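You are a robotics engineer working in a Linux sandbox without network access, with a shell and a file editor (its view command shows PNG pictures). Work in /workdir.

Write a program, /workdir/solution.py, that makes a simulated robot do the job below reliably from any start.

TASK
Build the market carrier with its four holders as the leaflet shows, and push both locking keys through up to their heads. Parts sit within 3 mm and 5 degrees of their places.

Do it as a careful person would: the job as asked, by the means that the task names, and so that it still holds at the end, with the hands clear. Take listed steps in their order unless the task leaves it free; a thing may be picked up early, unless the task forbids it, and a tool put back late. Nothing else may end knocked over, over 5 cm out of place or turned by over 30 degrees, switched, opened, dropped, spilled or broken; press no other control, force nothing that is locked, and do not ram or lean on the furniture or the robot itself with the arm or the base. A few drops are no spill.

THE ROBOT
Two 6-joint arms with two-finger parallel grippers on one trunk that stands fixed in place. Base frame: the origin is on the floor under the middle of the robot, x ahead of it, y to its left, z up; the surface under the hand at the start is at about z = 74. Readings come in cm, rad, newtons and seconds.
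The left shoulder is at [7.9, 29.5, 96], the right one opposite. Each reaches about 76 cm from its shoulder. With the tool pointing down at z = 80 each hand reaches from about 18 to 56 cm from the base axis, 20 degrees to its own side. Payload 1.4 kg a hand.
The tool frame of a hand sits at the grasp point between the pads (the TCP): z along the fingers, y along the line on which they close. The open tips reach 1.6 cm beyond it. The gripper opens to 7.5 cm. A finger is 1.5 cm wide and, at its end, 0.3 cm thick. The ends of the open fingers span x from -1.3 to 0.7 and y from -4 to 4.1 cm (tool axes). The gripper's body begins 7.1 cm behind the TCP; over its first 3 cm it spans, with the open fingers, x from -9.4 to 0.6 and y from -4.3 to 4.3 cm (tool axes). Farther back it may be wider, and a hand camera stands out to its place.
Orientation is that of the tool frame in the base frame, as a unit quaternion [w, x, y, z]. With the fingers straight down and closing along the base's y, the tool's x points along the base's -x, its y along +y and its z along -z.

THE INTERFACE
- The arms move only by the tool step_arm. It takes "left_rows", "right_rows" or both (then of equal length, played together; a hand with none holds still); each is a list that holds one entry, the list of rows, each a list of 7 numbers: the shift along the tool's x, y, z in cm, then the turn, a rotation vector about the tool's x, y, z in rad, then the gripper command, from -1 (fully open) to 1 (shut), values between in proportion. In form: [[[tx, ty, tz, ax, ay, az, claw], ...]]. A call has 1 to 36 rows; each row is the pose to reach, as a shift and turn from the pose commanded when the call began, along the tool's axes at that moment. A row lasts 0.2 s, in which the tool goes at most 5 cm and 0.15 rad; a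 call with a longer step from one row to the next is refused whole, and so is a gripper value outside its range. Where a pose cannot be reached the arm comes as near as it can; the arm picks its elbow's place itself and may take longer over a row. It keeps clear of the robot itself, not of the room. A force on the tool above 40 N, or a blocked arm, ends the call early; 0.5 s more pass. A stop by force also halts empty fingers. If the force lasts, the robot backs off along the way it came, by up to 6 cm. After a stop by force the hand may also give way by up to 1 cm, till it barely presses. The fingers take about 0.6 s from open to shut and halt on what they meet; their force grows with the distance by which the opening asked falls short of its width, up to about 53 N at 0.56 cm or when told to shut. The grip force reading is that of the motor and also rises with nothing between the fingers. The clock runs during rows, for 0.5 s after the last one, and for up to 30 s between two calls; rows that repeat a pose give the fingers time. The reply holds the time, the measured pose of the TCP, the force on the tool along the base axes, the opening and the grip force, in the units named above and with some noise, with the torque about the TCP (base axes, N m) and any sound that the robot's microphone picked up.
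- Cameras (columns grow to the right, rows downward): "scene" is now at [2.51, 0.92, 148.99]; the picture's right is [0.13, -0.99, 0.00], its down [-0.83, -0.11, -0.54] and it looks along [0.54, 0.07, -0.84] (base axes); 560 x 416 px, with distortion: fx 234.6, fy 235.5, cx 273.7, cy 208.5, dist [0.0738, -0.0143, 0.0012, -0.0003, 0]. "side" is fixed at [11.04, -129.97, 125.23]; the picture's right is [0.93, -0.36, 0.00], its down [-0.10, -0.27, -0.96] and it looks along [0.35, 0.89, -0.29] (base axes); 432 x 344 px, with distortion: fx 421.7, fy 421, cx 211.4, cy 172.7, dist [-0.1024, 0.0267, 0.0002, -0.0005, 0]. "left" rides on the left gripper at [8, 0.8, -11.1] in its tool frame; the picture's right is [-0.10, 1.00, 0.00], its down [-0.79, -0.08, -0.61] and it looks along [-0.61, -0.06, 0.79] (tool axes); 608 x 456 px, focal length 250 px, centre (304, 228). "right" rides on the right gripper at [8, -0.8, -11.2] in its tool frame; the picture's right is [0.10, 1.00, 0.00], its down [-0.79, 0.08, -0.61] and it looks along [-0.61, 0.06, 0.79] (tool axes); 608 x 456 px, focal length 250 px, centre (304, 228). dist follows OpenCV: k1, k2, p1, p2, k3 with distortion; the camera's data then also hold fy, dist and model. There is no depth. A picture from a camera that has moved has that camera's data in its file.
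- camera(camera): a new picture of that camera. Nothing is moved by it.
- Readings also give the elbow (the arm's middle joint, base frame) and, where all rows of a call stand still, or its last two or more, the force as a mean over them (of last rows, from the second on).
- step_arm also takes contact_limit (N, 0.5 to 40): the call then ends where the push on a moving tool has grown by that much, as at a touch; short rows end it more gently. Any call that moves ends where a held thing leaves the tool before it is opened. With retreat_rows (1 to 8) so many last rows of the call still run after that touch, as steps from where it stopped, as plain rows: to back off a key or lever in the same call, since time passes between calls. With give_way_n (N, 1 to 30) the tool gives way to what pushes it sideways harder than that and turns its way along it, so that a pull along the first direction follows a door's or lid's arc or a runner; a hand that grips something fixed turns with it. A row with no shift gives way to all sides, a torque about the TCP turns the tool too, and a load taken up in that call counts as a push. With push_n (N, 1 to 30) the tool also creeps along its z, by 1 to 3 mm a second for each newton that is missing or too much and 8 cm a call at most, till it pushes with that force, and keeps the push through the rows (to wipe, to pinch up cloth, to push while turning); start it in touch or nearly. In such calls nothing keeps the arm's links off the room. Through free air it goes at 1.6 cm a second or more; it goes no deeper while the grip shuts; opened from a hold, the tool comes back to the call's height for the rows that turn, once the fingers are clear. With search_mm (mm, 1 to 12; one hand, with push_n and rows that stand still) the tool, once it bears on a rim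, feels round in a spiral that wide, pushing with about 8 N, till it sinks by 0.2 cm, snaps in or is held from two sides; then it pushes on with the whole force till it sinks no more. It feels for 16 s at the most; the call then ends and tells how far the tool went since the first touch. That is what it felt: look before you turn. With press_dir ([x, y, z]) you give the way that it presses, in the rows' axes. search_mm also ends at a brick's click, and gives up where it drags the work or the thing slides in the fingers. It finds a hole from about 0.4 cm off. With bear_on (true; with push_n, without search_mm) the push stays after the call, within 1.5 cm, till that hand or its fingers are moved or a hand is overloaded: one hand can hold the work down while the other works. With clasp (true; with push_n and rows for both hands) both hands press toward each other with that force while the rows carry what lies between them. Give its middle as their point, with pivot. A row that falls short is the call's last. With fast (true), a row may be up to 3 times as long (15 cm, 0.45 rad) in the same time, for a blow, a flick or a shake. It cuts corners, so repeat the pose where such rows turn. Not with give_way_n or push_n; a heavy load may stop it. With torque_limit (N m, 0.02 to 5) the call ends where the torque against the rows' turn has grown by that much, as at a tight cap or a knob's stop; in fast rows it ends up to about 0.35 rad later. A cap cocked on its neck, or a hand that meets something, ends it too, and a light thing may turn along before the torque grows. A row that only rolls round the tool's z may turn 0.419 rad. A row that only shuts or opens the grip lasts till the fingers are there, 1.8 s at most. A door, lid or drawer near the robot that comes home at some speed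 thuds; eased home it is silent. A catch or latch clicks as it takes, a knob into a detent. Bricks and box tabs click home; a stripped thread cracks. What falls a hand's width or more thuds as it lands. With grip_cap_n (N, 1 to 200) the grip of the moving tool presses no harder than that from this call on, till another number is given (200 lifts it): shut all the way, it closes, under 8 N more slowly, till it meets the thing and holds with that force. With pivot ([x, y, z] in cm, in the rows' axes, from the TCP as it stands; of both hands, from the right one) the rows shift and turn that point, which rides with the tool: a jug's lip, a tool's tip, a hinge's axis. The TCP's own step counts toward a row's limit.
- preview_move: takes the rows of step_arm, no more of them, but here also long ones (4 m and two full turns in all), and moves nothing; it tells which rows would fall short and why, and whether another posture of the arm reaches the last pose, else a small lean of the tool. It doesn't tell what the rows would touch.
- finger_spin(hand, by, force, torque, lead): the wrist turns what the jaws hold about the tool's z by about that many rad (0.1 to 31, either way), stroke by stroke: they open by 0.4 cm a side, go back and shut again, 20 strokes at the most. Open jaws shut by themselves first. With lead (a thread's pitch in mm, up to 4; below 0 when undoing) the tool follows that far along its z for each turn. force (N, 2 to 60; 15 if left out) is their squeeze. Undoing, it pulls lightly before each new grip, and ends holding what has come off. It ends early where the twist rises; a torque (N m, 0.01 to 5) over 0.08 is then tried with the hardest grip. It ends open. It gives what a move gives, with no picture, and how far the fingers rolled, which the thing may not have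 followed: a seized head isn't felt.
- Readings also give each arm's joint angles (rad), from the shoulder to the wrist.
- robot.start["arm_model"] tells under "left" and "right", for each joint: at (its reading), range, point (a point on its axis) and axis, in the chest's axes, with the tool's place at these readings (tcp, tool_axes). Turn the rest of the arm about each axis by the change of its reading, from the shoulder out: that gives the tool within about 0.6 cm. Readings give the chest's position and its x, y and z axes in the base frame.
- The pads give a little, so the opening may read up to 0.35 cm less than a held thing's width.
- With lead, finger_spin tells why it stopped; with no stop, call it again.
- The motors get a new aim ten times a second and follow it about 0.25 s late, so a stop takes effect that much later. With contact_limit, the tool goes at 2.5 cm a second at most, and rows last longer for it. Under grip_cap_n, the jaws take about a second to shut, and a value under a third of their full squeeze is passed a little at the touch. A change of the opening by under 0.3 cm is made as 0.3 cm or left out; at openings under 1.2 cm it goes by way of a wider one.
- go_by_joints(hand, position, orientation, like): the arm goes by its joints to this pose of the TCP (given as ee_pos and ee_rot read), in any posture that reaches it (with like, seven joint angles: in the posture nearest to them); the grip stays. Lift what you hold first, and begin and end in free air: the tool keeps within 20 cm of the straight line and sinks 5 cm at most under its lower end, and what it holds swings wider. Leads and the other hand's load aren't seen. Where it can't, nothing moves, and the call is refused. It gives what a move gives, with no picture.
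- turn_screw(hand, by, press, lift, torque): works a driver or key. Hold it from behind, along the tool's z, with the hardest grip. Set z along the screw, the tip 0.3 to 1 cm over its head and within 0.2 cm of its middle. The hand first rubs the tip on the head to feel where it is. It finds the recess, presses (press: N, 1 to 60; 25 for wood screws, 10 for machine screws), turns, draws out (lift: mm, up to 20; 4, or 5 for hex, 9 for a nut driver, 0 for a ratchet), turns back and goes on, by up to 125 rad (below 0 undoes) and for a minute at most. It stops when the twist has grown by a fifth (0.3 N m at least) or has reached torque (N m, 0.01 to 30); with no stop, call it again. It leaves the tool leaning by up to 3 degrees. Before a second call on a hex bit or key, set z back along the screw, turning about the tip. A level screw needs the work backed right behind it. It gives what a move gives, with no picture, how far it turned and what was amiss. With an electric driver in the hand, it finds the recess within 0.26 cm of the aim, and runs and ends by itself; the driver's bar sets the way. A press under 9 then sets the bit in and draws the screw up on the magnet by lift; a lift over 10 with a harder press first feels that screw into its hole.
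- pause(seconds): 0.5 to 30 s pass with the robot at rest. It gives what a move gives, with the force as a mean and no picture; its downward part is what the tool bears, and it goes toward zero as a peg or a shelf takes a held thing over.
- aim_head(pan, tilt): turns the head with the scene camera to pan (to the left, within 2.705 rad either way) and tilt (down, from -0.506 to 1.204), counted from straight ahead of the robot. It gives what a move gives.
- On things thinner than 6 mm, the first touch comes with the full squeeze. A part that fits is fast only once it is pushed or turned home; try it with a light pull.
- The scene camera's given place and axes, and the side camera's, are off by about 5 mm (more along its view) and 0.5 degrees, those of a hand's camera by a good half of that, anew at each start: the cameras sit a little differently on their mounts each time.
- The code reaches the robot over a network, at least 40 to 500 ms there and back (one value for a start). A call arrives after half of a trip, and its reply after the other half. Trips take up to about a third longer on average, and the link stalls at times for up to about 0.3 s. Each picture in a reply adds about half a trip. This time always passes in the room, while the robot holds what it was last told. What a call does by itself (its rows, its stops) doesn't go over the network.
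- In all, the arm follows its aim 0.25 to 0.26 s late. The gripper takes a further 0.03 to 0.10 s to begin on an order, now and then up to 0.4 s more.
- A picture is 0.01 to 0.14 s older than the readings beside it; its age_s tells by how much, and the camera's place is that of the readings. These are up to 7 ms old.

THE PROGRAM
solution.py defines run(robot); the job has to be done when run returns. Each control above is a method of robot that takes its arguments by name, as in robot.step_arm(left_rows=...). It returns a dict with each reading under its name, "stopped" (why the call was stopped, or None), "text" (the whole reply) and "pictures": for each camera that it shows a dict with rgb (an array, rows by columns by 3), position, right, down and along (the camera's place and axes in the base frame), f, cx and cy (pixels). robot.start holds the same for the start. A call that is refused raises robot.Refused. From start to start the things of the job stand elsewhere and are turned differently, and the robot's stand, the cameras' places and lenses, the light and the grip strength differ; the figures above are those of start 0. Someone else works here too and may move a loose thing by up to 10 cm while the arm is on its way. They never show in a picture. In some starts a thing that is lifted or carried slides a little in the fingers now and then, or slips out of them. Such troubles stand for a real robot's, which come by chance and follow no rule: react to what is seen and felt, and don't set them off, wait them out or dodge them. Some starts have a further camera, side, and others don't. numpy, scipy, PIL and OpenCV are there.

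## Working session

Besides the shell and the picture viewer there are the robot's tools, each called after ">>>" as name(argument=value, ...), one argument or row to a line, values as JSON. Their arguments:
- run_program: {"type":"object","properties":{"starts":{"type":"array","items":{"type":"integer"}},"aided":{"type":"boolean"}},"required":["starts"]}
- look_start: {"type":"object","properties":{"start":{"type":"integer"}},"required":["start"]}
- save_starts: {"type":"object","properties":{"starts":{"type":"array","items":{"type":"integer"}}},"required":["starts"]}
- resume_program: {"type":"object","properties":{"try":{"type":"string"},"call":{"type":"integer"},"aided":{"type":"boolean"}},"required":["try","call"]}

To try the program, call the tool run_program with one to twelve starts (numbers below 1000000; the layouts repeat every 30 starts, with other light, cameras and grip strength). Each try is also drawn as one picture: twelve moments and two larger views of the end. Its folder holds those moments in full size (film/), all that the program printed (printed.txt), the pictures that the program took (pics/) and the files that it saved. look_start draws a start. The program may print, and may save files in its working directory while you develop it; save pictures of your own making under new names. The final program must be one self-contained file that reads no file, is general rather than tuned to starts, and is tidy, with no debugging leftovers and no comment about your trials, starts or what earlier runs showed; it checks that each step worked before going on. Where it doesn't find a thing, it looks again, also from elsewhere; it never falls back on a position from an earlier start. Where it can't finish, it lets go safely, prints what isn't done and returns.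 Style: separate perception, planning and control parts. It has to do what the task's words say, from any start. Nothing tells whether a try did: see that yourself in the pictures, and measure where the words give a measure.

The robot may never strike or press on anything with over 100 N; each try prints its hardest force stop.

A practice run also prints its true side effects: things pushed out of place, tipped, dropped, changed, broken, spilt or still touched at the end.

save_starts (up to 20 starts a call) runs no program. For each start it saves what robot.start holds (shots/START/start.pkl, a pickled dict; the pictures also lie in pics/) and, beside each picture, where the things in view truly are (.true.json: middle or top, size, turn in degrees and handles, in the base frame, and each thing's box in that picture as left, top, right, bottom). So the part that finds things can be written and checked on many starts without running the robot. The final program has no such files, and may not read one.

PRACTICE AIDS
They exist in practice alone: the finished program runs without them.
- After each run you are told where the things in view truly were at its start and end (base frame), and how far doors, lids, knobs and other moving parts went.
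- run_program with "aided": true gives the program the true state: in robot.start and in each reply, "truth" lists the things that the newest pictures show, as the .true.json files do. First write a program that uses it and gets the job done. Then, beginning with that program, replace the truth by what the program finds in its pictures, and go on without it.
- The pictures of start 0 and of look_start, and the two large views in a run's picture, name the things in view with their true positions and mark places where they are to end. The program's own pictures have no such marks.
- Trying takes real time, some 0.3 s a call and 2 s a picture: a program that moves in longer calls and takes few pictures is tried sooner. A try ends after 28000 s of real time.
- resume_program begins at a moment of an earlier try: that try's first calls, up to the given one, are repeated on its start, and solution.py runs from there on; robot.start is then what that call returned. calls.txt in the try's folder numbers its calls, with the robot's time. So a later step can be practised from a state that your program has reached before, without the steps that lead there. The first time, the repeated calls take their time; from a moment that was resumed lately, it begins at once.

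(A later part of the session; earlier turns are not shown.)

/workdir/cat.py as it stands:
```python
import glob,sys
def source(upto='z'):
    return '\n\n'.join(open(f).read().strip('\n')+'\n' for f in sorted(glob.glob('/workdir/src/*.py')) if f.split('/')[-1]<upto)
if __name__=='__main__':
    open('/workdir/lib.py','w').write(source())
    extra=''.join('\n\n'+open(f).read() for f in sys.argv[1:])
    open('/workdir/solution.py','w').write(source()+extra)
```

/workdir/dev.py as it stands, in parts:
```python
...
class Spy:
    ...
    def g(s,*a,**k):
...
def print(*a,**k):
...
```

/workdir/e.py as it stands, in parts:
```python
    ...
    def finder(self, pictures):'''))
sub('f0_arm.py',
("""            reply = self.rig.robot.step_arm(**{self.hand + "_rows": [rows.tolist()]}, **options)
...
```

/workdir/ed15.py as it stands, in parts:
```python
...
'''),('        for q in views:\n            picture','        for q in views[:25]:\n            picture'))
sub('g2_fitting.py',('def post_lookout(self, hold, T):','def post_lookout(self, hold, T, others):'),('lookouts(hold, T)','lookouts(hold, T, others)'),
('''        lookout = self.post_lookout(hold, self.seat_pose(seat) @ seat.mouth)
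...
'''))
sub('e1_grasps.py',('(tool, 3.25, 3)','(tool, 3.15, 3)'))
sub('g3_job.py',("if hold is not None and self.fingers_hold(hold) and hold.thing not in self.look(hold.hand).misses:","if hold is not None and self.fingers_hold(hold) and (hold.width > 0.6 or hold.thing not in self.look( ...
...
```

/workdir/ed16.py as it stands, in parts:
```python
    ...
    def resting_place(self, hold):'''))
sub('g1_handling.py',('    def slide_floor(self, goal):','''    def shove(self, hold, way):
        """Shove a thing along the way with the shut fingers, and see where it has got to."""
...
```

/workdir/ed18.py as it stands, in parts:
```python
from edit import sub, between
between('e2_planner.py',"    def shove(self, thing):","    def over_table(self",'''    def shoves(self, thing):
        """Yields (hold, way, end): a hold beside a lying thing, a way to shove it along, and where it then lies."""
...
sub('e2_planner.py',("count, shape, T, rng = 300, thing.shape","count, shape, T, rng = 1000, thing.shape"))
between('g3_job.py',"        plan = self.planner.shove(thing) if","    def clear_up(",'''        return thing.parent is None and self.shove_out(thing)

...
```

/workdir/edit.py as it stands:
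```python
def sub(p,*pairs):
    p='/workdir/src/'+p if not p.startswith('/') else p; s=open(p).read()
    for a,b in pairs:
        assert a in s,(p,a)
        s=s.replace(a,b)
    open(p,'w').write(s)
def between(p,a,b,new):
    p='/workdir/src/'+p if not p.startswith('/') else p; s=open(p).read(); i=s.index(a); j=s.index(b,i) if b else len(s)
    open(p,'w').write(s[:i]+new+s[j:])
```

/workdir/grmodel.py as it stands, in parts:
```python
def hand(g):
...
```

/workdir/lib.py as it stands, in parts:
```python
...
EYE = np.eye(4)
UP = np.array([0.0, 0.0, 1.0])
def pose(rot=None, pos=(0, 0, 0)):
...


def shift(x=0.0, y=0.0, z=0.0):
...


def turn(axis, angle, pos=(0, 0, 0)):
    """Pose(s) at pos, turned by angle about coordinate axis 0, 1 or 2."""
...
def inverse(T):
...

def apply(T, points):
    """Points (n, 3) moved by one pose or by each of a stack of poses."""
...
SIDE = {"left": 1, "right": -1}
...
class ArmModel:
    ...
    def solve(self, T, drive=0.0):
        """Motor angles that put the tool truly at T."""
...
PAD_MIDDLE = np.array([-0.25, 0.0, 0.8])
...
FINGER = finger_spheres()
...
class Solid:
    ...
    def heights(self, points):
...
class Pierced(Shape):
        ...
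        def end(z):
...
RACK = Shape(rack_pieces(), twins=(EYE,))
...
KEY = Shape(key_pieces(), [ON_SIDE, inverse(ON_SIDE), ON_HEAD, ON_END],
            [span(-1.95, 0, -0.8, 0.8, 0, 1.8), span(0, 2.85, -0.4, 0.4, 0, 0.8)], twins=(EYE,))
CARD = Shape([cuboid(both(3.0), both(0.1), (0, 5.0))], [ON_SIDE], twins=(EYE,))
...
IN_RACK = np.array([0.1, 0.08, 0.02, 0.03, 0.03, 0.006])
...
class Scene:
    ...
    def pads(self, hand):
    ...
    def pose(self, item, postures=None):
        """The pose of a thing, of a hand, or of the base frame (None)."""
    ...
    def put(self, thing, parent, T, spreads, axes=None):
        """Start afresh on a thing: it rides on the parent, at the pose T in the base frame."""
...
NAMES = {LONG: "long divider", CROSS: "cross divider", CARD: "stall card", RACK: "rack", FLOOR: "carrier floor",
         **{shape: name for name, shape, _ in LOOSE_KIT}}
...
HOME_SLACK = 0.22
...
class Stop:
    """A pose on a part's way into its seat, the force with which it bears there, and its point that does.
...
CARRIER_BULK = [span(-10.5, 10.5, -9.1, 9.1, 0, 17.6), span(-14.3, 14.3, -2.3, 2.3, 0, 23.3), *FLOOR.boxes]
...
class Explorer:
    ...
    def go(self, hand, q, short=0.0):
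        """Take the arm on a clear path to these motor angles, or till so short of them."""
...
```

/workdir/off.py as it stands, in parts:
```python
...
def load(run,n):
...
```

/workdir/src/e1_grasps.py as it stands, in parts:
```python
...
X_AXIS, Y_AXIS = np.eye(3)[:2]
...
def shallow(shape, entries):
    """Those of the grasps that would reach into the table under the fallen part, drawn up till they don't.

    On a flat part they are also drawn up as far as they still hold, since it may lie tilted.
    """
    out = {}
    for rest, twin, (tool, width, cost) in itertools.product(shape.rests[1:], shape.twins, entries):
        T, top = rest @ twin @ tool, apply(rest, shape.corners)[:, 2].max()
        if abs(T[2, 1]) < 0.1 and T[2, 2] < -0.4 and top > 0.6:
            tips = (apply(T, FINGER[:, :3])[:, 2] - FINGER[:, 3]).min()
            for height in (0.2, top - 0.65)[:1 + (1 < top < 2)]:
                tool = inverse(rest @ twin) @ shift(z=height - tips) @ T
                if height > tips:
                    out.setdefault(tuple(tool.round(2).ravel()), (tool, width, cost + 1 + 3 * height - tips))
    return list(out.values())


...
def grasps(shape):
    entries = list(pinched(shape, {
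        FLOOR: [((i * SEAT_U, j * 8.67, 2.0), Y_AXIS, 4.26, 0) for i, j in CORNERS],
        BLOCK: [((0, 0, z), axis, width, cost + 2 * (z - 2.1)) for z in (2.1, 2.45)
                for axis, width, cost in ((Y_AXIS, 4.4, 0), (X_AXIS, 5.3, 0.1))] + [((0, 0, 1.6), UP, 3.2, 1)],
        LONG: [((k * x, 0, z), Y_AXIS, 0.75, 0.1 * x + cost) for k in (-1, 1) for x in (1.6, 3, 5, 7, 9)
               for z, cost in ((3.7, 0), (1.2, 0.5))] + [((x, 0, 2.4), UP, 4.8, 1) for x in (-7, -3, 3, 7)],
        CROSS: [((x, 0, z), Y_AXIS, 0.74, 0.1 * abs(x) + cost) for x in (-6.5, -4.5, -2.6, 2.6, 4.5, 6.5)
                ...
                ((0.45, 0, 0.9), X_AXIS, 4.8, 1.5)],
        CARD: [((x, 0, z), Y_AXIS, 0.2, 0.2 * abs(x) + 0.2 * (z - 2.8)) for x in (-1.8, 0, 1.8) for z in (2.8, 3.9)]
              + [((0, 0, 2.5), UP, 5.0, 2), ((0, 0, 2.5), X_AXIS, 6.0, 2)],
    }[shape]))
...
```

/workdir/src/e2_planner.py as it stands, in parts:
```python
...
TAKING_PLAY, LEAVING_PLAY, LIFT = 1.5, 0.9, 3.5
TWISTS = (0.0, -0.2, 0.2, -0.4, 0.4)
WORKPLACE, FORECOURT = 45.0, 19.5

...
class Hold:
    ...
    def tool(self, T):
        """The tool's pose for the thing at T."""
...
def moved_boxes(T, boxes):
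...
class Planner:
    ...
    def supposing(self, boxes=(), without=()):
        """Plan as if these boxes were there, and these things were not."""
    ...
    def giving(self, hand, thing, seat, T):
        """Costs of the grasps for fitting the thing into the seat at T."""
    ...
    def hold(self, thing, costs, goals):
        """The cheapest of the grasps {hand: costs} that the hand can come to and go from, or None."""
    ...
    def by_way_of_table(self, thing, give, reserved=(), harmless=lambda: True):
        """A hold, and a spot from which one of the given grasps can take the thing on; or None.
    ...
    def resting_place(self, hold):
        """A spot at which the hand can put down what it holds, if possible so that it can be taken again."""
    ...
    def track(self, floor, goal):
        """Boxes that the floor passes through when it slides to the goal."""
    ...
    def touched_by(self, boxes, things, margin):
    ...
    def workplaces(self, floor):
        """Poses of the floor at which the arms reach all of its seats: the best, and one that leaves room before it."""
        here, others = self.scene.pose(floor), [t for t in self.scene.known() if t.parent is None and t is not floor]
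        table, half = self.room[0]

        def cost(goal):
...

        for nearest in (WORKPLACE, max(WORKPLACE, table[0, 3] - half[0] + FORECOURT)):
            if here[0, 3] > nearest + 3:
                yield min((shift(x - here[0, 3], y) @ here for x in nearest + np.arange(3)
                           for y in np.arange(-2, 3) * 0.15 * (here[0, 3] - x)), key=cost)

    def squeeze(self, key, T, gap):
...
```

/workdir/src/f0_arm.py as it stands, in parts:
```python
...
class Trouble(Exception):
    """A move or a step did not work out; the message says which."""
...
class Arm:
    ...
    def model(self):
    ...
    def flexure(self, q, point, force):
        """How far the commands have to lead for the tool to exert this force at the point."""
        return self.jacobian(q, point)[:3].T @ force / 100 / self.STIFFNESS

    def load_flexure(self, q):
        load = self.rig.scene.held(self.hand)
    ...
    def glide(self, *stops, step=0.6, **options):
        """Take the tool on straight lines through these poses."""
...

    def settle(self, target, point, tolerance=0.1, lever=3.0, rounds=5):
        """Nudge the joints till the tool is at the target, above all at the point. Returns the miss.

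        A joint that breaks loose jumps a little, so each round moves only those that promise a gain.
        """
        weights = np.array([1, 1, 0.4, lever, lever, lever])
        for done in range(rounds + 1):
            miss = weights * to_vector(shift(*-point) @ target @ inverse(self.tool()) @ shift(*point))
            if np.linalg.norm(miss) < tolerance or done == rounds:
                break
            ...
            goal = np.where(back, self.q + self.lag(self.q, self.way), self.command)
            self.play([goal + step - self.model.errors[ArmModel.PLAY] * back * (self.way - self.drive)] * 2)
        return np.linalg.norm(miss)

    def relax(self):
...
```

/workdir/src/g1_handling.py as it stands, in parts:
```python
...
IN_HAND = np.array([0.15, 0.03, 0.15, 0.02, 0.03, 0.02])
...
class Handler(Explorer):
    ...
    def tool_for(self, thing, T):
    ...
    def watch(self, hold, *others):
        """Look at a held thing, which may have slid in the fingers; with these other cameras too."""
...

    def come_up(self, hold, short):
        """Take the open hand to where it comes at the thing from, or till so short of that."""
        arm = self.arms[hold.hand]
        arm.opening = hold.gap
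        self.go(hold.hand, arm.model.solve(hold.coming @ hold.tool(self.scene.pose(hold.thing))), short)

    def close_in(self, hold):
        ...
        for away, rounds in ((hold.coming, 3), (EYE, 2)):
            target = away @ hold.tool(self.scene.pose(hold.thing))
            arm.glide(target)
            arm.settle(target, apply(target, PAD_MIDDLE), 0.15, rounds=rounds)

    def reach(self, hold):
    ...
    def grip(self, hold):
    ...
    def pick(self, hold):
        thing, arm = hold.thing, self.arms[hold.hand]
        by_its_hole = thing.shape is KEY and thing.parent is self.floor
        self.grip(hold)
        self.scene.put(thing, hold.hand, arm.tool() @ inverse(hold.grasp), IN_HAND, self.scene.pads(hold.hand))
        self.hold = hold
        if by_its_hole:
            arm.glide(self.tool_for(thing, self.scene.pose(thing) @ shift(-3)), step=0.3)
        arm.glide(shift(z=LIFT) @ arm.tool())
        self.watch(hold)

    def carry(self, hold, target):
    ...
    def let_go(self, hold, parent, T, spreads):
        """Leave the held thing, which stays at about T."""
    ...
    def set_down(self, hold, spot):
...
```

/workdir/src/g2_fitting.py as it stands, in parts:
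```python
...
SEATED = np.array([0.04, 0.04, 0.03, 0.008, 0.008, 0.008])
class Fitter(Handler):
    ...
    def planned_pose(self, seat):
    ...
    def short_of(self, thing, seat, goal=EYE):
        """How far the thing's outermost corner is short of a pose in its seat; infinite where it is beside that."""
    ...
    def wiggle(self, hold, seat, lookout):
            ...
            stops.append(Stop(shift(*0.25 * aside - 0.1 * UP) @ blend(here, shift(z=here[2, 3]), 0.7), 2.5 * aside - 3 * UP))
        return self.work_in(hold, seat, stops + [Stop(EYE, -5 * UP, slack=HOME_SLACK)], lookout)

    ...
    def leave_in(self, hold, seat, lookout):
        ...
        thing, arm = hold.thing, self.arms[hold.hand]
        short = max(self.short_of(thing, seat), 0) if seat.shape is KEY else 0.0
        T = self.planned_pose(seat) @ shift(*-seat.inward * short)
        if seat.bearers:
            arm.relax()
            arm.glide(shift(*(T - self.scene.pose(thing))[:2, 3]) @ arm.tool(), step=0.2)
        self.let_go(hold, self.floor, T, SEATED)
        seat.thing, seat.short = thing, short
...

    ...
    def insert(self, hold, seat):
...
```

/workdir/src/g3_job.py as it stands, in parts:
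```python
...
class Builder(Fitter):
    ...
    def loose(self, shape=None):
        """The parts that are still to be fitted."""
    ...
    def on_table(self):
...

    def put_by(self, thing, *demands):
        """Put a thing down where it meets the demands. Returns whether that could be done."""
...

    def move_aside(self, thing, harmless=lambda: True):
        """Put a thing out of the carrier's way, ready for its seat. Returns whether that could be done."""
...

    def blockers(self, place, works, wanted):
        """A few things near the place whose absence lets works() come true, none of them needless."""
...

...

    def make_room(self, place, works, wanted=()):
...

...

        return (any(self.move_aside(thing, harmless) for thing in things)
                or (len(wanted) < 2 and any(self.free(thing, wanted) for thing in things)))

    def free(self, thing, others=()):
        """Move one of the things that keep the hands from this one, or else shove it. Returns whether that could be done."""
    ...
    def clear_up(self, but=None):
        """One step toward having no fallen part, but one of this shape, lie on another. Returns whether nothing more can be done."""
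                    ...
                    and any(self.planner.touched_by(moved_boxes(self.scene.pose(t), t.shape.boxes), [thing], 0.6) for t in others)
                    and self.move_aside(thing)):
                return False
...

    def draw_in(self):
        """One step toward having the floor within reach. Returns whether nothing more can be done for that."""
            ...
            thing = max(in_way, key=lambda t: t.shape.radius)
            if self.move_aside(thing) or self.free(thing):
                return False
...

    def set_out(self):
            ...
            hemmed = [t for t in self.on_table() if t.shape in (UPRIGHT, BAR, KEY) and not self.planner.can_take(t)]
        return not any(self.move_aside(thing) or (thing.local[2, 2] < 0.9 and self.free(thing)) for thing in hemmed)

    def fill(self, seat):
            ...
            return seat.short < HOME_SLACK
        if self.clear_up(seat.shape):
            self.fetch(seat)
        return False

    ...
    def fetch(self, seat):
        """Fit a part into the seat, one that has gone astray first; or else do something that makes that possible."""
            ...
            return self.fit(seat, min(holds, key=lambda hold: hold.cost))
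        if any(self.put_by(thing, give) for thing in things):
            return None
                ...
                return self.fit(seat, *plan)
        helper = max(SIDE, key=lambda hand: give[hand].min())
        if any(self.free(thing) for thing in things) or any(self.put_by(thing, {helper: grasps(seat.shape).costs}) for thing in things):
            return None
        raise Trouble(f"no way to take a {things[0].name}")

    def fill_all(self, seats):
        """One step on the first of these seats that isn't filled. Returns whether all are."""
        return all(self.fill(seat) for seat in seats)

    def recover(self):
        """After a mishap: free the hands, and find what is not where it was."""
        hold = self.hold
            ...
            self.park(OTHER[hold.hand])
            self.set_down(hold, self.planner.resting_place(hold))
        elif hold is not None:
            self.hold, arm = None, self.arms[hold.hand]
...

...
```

```bash
cd /workdir && grep "REACH #565" -A24 runs/027_start20/trace.txt | cut -c1-130; grep -n "^FINAL" -B7 runs/027_start16/trace.txt | cut -c1-260 | head -12; grep "REACH #174" -A6 runs/027_start25/trace.txt | cut -c1-130; grep -n "IN_RACK =\|^SLIP" src/*.py
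```

```text
REACH #565 t1178 cross divider [ 50.7 -25.9  78.4] right c1.02 w0.7 [2.6 0.  3. ] z [ 0.7 -0.2 -0.7]
    o239s 14/18 fl 85/101 #568
    o240r 60/64 fl 28/30 #570
    o241s 11/15 fl 85/101 #571
    o242r 36/51 fl 28/31 #573
    o243s - fl 85/101 #574
    at [-1.1 0.2 0.2|0.1 -0.1 0.0]
    o244r 28/47 fl 19/22 #579
    held [0.1 0.1 0.2|-0.6 -0.8 0.2] gap 0.67
  INSERT [0.  0.  1.8] z [ 0.7 -0.  -0.7]
    o245r 21/44 fl 117/137 #581 [-44.3 70.8 71.4|-0.1 -0.4 -3.7]  
    o246s - fl 71/82 #582 [-44.3 70.8 71.4|-0.1 -0.4 -3.7]  
    o247r MISS fl 96/115 !div #584 [-0.2 0.6 60.5|-0.0 0.0 -0.1]  
    o248s - fl 41/45 #585 [-0.2 0.6 60.5|-0.0 0.0 -0.1]  
    o249r 42/66 fl 94/112 #586 [-22.4 -0.4 60.9|-0.8 -13.8 0.7]  
    o250s - fl 41/45 #587 [-22.4 -0.4 60.9|-0.8 -13.8 0.7]  
>> Mishap: the cross divider's seat is out of reach
RECOVER #587
  SET [ 52.7 -40.4  74. ] up1
    o251r 21/35 fl - #589
    o252s MISS fl 85/101 !div #590
    o253r MISS fl - !div #592
    o254s 27/35 fl 85/101 #593
    o255r 51/61 fl - #599
    o256s 29/42 fl 85/101 #601
647-    o443l 26/33 fl - #982 [-0.8 0.4 -0.2|-0.1 0.0 -0.0] sway[ 2.3 -0.2  0.3] 
648-    o444r 38/40 fl 105/125 #983 [-1.0 0.3 -0.2|-0.2 0.0 -0.0] sway[ 1.3 -0.1  0.5] 
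649-  DONE stall card tries 1 short 0.00 [45.5, 4.4, 96.7] -89.0 0 [94.2, 99.2]
650-    o445l 12/14 fl 15/22 #987
651-    o446l 34/41 fl 11/14 #989
652-    o447r 31/36 fl 18/24 #992
653-    o448r 28/34 fl 51/56 #994
654:FINAL ['locking key'] upr[-0.0 -0.0 -0.0|0.0 0.1 0.1] upr[0.0 0.0 -0.0|-0.2 0.2 0.1] bar[-0.5 0.2 0.5|0.0 0.1 0.1] key[1.1 -1.2 1.7|-5.0 0.4 3.1] key[1.3 0.7 0.1|0.1 -0.1 -0.1] car[0.3 -0.0 0.2|-0.2 -0.0 -0.1]
655-    o449l 27/30 fl 22/30 #997
656-    o450l 18/23 fl 13/17 #999
657-    o451r 29/33 fl 35/45 #1002
658-    o452r 36/40 fl 13/15 #1004
REACH #174 t424 seat block [44.5 49.1 76.7] left c8.87 w5.3 [ 0.  -2.3  2.1] z [ 0.4  0.2 -0.9]
    o55s - fl 150/176 #175
    o56l 98/105 fl - #177
    o57s 12/15 fl 150/176 #178
>> Mishap: no clear path for the left arm
RECOVER #178
    o58s 15/20 fl 150/176 #180
src/d1_scene.py:10:IN_RACK = np.array([0.1, 0.08, 0.02, 0.03, 0.03, 0.006])
src/d1_scene.py:11:SLIP = np.array([0.04, 0.003, 0.04, 0.002, 0.015, 0.002])
```

```bash
cd /workdir && cat > ed19.py <<'E'
from edit import sub, between
sub('g1_handling.py',
('''    def come_up(self, hold, short):
        """Take the open hand to where it comes at the thing from, or till so short of that."""
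        arm = self.arms[hold.hand]
        arm.opening = hold.gap
        self.go(hold.hand, arm.model.solve(hold.coming @ hold.tool(self.scene.pose(hold.thing))), short)
''','''    def gripping(self, hold):
        """The tool's pose for a hold. A part that leans in the rack is set upright, so that it doesn't jam in its slot."""
        T = self.scene.pose(hold.thing)
        return hold.tool(turn(2, np.arctan2(T[1, 0], T[0, 0]), T[:3, 3]) if hold.thing.parent is self.stock.rack else T)

    def come_up(self, hold, short):
        """Take the open hand to where it comes at the thing from, or till so short of that."""
        arm = self.arms[hold.hand]
        arm.opening = hold.gap
        self.go(hold.hand, arm.model.solve(hold.coming @ self.gripping(hold)), short)
'''),
('''            target = away @ hold.tool(self.scene.pose(hold.thing))
            arm.glide(target)
            arm.settle(target, apply(target, PAD_MIDDLE), 0.15, rounds=rounds)
''','''            target = away @ self.gripping(hold)
            arm.glide(target)
            arm.settle(target, apply(target, PAD_MIDDLE), 0.16, rounds=rounds, plumb=0.8)
'''),
('''        thing, arm = hold.thing, self.arms[hold.hand]
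        by_its_hole = thing.shape is KEY and thing.parent is self.floor
        self.grip(hold)
        self.scene.put(thing, hold.hand, arm.tool() @ inverse(hold.grasp), IN_HAND, self.scene.pads(hold.hand))
        self.hold = hold
        if by_its_hole:
            arm.glide(self.tool_for(thing, self.scene.pose(thing) @ shift(-3)), step=0.3)
        arm.glide(shift(z=LIFT) @ arm.tool())
        self.watch(hold)
''','''        thing, arm, base = hold.thing, self.arms[hold.hand], hold.thing.parent
        self.grip(hold)
        self.scene.put(thing, hold.hand, arm.tool() @ inverse(hold.grasp), IN_HAND, self.scene.pads(hold.hand))
        self.hold = hold
        if thing.shape is KEY and base is self.floor:
            arm.glide(self.tool_for(thing, self.scene.pose(thing) @ shift(-3)), step=0.3)
        start = arm.tool()
        arm.glide(shift(z=LIFT) @ start)
        if base is not None and arm.tool()[2, 3] < start[2, 3] + LIFT - 0.7:
            arm.glide(start, step=0.3)
            self.let_go(hold, base, self.scene.pose(thing), IN_RACK)
            raise Trouble(f"the {thing.name} jams in the {base.name}")
        self.watch(hold)
'''))
sub('f0_arm.py',
("def settle(self, target, point, tolerance=0.1, lever=3.0, rounds=5):","def settle(self, target, point, tolerance=0.1, lever=3.0, rounds=5, plumb=0.4):"),
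('''at the point. Returns the miss.

        A joint''','''at the point.

        A miss in height counts by the factor plumb, and a turn like a shift at the lever's end.
        A joint'''),
("weights = np.array([1, 1, 0.4, lever","weights = np.array([1, 1, plumb, lever"),
('''        for done in range(rounds + 1):
            miss''','''        for _ in range(rounds):
            miss'''),
("if np.linalg.norm(miss) < tolerance or done == rounds:","if np.linalg.norm(miss) < tolerance:"),
('''(self.way - self.drive)] * 2)
        return np.linalg.norm(miss)
''','''(self.way - self.drive)] * 2)
'''))
sub('e1_grasps.py',
('''        if abs(T[2, 1]) < 0.1 and T[2, 2] < -0.4 and top > 0.6:
            tips = (apply(T, FINGER[:, :3])[:, 2] - FINGER[:, 3]).min()
''','''        heights = apply(T, FINGER[:, :3])[:, 2] - FINGER[:, 3]
        tips = heights.min()
        if abs(T[2, 1]) < 0.1 and T[2, 2] < -0.4 and top > 0.6 and FINGER[heights.argmin(), 2] > 0:
'''),
('''for z in (2.8, 3.9)]
              + [((0, 0, 2.5), UP, 5.0, 2), ((0, 0, 2.5), X_AXIS, 6.0, 2)],''','''for z in (2.8, 3.9)],'''))
sub('g2_fitting.py',
("stops + [Stop(EYE, -5 * UP, slack=HOME_SLACK)], lookout)","stops + [Stop(EYE, -5 * UP, slack=min(0.45, 0.4 * seat.depth))], lookout)"),
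('''        short = max(self.short_of(thing, seat), 0) if seat.shape is KEY else 0.0
        T = self.planned_pose(seat) @ shift(*-seat.inward * short)
''','''        short = np.clip(self.short_of(thing, seat), 0, seat.depth)
        short, sinking = (short, 0.0) if seat.shape is KEY else (0.0, short)
        T = self.planned_pose(seat) @ shift(*-seat.inward * short)
'''),
("self.let_go(hold, self.floor, T, SEATED)","self.let_go(hold, self.floor, T, SEATED * max(1, sinking / 0.1))"))
sub('e2_planner.py',
('''seats: the best, and one that leaves room before it."""''','''seats: the best, and some that leave more room before it."""'''),
('''        for nearest in (WORKPLACE, max(WORKPLACE, table[0, 3] - half[0] + FORECOURT)):
            if here[0, 3] > nearest + 3:
                yield min((shift(x - here[0, 3], y) @ here for x in nearest + np.arange(3)
                           for y in np.arange(-2, 3) * 0.15 * (here[0, 3] - x)), key=cost)
''','''        for nearest, farthest in WORKPLACES:
            if here[0, 3] > farthest + 1:
                yield min((shift(x - here[0, 3], y) @ here for x in np.linspace(nearest, farthest, 3)
                           for y in np.arange(-2, 3) * 0.15 * (here[0, 3] - x)), key=cost)
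'''),
('''t is not floor]
        table, half = self.room[0]
''','''t is not floor]
'''),
("WORKPLACE, FORECOURT = 45.0, 19.5","WORKPLACES = (45.0, 47.0), (48.0, 49.0), (49.5, 50.5)"))
between('g3_job.py',"    def put_by(self","    def blockers(",'''    def put_by(self, plan):
        """Carry out a plan for putting a thing down elsewhere. Returns whether there was one."""
        if plan:
            self.pick(plan[0])
            self.set_down(*plan)
        return plan is not None

    def site(self):
        """The floor's pose for the work, and the boxes that are to be kept free for it and the carrier."""
        floor = self.scene.pose(self.floor) if self.destination is None else self.destination
        return floor, self.planner.track(self.floor, floor) + moved_boxes(floor, CARRIER_BULK)

    def aside(self, thing, harmless=lambda: True, reserved=()):
        """A plan for putting a thing out of the carrier's way, ready for its seat; or None."""
        floor, kept = self.site()
        seat = next(seat for seat in self.seats if seat.shape is thing.shape and seat.thing is None)
        with self.planner.supposing(without=self.loose()):
            give = {hand: np.minimum(costs, 6) for hand, costs in self.giving(thing, seat, floor @ seat.place).items()}
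        return self.planner.by_way_of_table(thing, give, [*kept, *reserved], harmless)

    def vacate_spot(self, thing):
        """Move a smaller part off a spot where this one could be put aside. Returns whether that could be done."""
        planner, smaller = self.planner, [t for t in self.on_table() if t.shape.radius < thing.shape.radius]
        with planner.supposing(self.site()[1], smaller):
            spots = planner.spots(thing, thing.shape.stable[:1])
        groups = dict.fromkeys(tuple(planner.touched_by(moved_boxes(T, thing.shape.boxes), smaller, 1.6)) for T in spots)
        for group in sorted(filter(None, groups), key=len)[:8]:
            with planner.supposing(without=group):
                plan = self.aside(thing)
            if plan and any(self.put_by(self.aside(t, reserved=moved_boxes(plan[1], thing.shape.boxes))) for t in group):
                return True
        return False

''')
sub('g3_job.py',
("any(self.move_aside(thing, harmless) for thing in things)","any(self.put_by(self.aside(thing, harmless)) for thing in things)"),
("                    and self.move_aside(thing)):","                    and self.put_by(self.aside(thing))):"),
("if self.move_aside(thing) or self.free(thing):","if self.put_by(self.aside(thing)) or self.free(thing) or self.vacate_spot(thing):"),
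("return not any(self.move_aside(thing) or (thing","return not any(self.put_by(self.aside(thing)) or (thing"),
("if any(self.put_by(thing, give) for thing in things):","if any(self.put_by(planner.by_way_of_table(thing, give)) for thing in things):"),
('''        helper = max(SIDE, key=lambda hand: give[hand].min())
        if any(self.free(thing) for thing in things) or any(self.put_by(thing, {helper: grasps(seat.shape).costs}) for thing in things):
            return None
        raise Trouble(f"no way to take a {things[0].name}")
''','''        onward = {max(SIDE, key=lambda hand: give[hand].min()): grasps(seat.shape).costs}
        if any(map(self.free, things)) or any(self.put_by(planner.by_way_of_table(thing, onward)) for thing in things):
            return None
        raise Trouble(f"no way to take the {things[0].name}")
'''),
('''        if self.clear_up(seat.shape):
            self.fetch(seat)
''','''        if self.hold is not None:
            self.insert(self.hold, seat)
        elif self.clear_up(seat.shape):
            self.fetch(seat)
'''),
('''"""After a mishap: free the hands, and find what is not where it was."""''','''"""After a mishap: free the hands, but for the card, which can't stand, and find what is not where it was."""'''),
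('''            self.set_down(hold, self.planner.resting_place(hold))
        elif''','''            if hold.thing.shape is not CARD:
                self.set_down(hold, self.planner.resting_place(hold))
        elif'''))
E
python3 ed19.py && python3 lint.py && grep -n "move_aside\|\.settle(" src/*.py dev.py p4.py p8.py; cat > t.py <<'E'
from off import *
import time
x=load('027_start1',41); P=x.planner
def pick(h): print('pick',h.thing.name,h.hand,round(h.cost,1))
def sd(h,s): print(' set',s[:3,3]); h.thing.local=s
x.pick,x.set_down=pick,sd; x.slide_floor=lambda g:print('slide',g[:3,3])
for k in range(8):
    t0=time.time(); r=x.draw_in(); print(r,round(time.time()-t0))
    if r: break
print({NAMES[s]:len(grasps(s).costs) for s in NAMES if s is not RACK})
E
python3 t.py; cat p4.py
```

```text
undefined set() set() unused set() long lines 2
src/g1_handling.py:48:            arm.settle(target, apply(target, PAD_MIDDLE), 0.16, rounds=rounds, plumb=0.8)
src/g1_handling.py:142:        arm.settle(above, spot[:3, 3], 0.1, thing.shape.radius, 3)
src/g2_fitting.py:64:            arm.settle(self.tool_for(thing, goal), apply(goal, stop.point), lever=seat.lever)
src/g3_job.py:240:        arm.settle(goal, goal[:3, 3])
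pick holder right 1.4
 set [ 42.51 -42.72  74.  ]
False 8
pick handle bar left 1.3
 set [38.73 27.94 74.  ]
False 1
slide [45.    3.16 74.02]
True 0
{'long divider': 856, 'cross divider': 624, 'stall card': 288, 'carrier floor': 44, 'holder': 402, 'upright': 992, 'handle bar': 786, 'seat block': 268, 'locking key': 685}
# planning-only walk through the whole job
import time
from p1 import *
class Fake(Builder):
    def __init__(s,n):
        s.scene,s.stock,s.planner=scene_of(n); s.floor=s.stock.floor; s.t0=time.time()
        for t in s.stock.racked: T=s.scene.pose(t); s.scene.put(t,s.stock.rack,T,IN_RACK)
        s.seats=leaflet_seats(np.sign(s.scene.pose(s.floor)[0,1])); s.out=[]
    def say(s,*a): s.out.append(' '.join(map(str,a))+(' (%.0fs)'%(time.time()-s.t0) if time.time()-s.t0>8 else '')); s.t0=time.time()
    def pick(s,h): pass
    def set_down(s,h,spot): s.say('MOVE',h.thing.name.split()[-1],s.scene.pose(h.thing)[:2,3].round(),'>',spot[:2,3].round(),'up%.0f'%spot[2,2],h.hand[0],'w%.1f c%.1f'%(h.width,h.cost)+(' tw' if abs(abs(h.twin[0,0])-1)>.01 else '')); s.scene.put(h.thing,None,spot,SEATED)
    def insert(s,h,seat):
        s.say(h.thing.name.split()[-1][:3]+'%s%.1f'%(h.hand[0],h.cost)); s.scene.put(h.thing,s.floor,s.seat_pose(seat),SEATED); seat.thing=h.thing
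        if seat.shape is KEY: seat.short=2.2
    def squeeze_home(s,seat):
        h=s.planner.squeeze(seat.thing,s.seat_pose(seat)@shift(-1.1),opening(3.35+2.2,1.5)); s.say('sq%s%.1f'%(h.hand[0],h.cost)); seat.short=0
    def slide_floor(s,goal):
        here=s.scene.pose(s.floor)
        costs={hand:s.planner.rate(hand,s.floor,blend(here,goal,np.linspace(0,1,4)),TAKING_PLAY)[None] for hand in SIDE}
        h=s.planner.hold(s.floor,costs,[goal]); s.say('SLIDE',goal[:2,3].round(),h and '%s%.1f'%(h.hand[0],h.cost)); s.scene.put(s.floor,None,goal,SEATED)
if __name__=='__main__':
  for n in sys.argv[1:]:
    x=Fake(int(n)); print(n,x.scene.pose(x.floor)[:2,3].round(),end=' ')
    try:
        for st in (x.draw_in,x.set_out):
            for _ in range(12):
                if st(): break
        for seat in x.seats:
            for _ in range(6):
                if x.fill(seat): break
    except Trouble as e: x.say('TROUBLE',e)
    print('; '.join(x.out),flush=True)
```

```bash
cd /workdir && cat > ed20.py <<'E'
from edit import sub, between
sub('g3_job.py',
('''        if self.hold is not None:
            self.insert(self.hold, seat)
        elif self.clear_up(seat.shape):
''','''        if self.clear_up(seat.shape):
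'''),
('''        """One step on the first of these seats that isn't filled. Returns whether all are."""
''','''        """One step on the first of these seats that isn't filled, or on the last if its part is in hand. Returns whether all are."""
        if self.hold is not None:
            self.insert(self.hold, seats[-1])
'''))
E
python3 ed20.py && python3 lint.py && python3 cat.py dev.py && cp -r src bak/src_028
```

```text
undefined set() set() unused set() long lines 2
```

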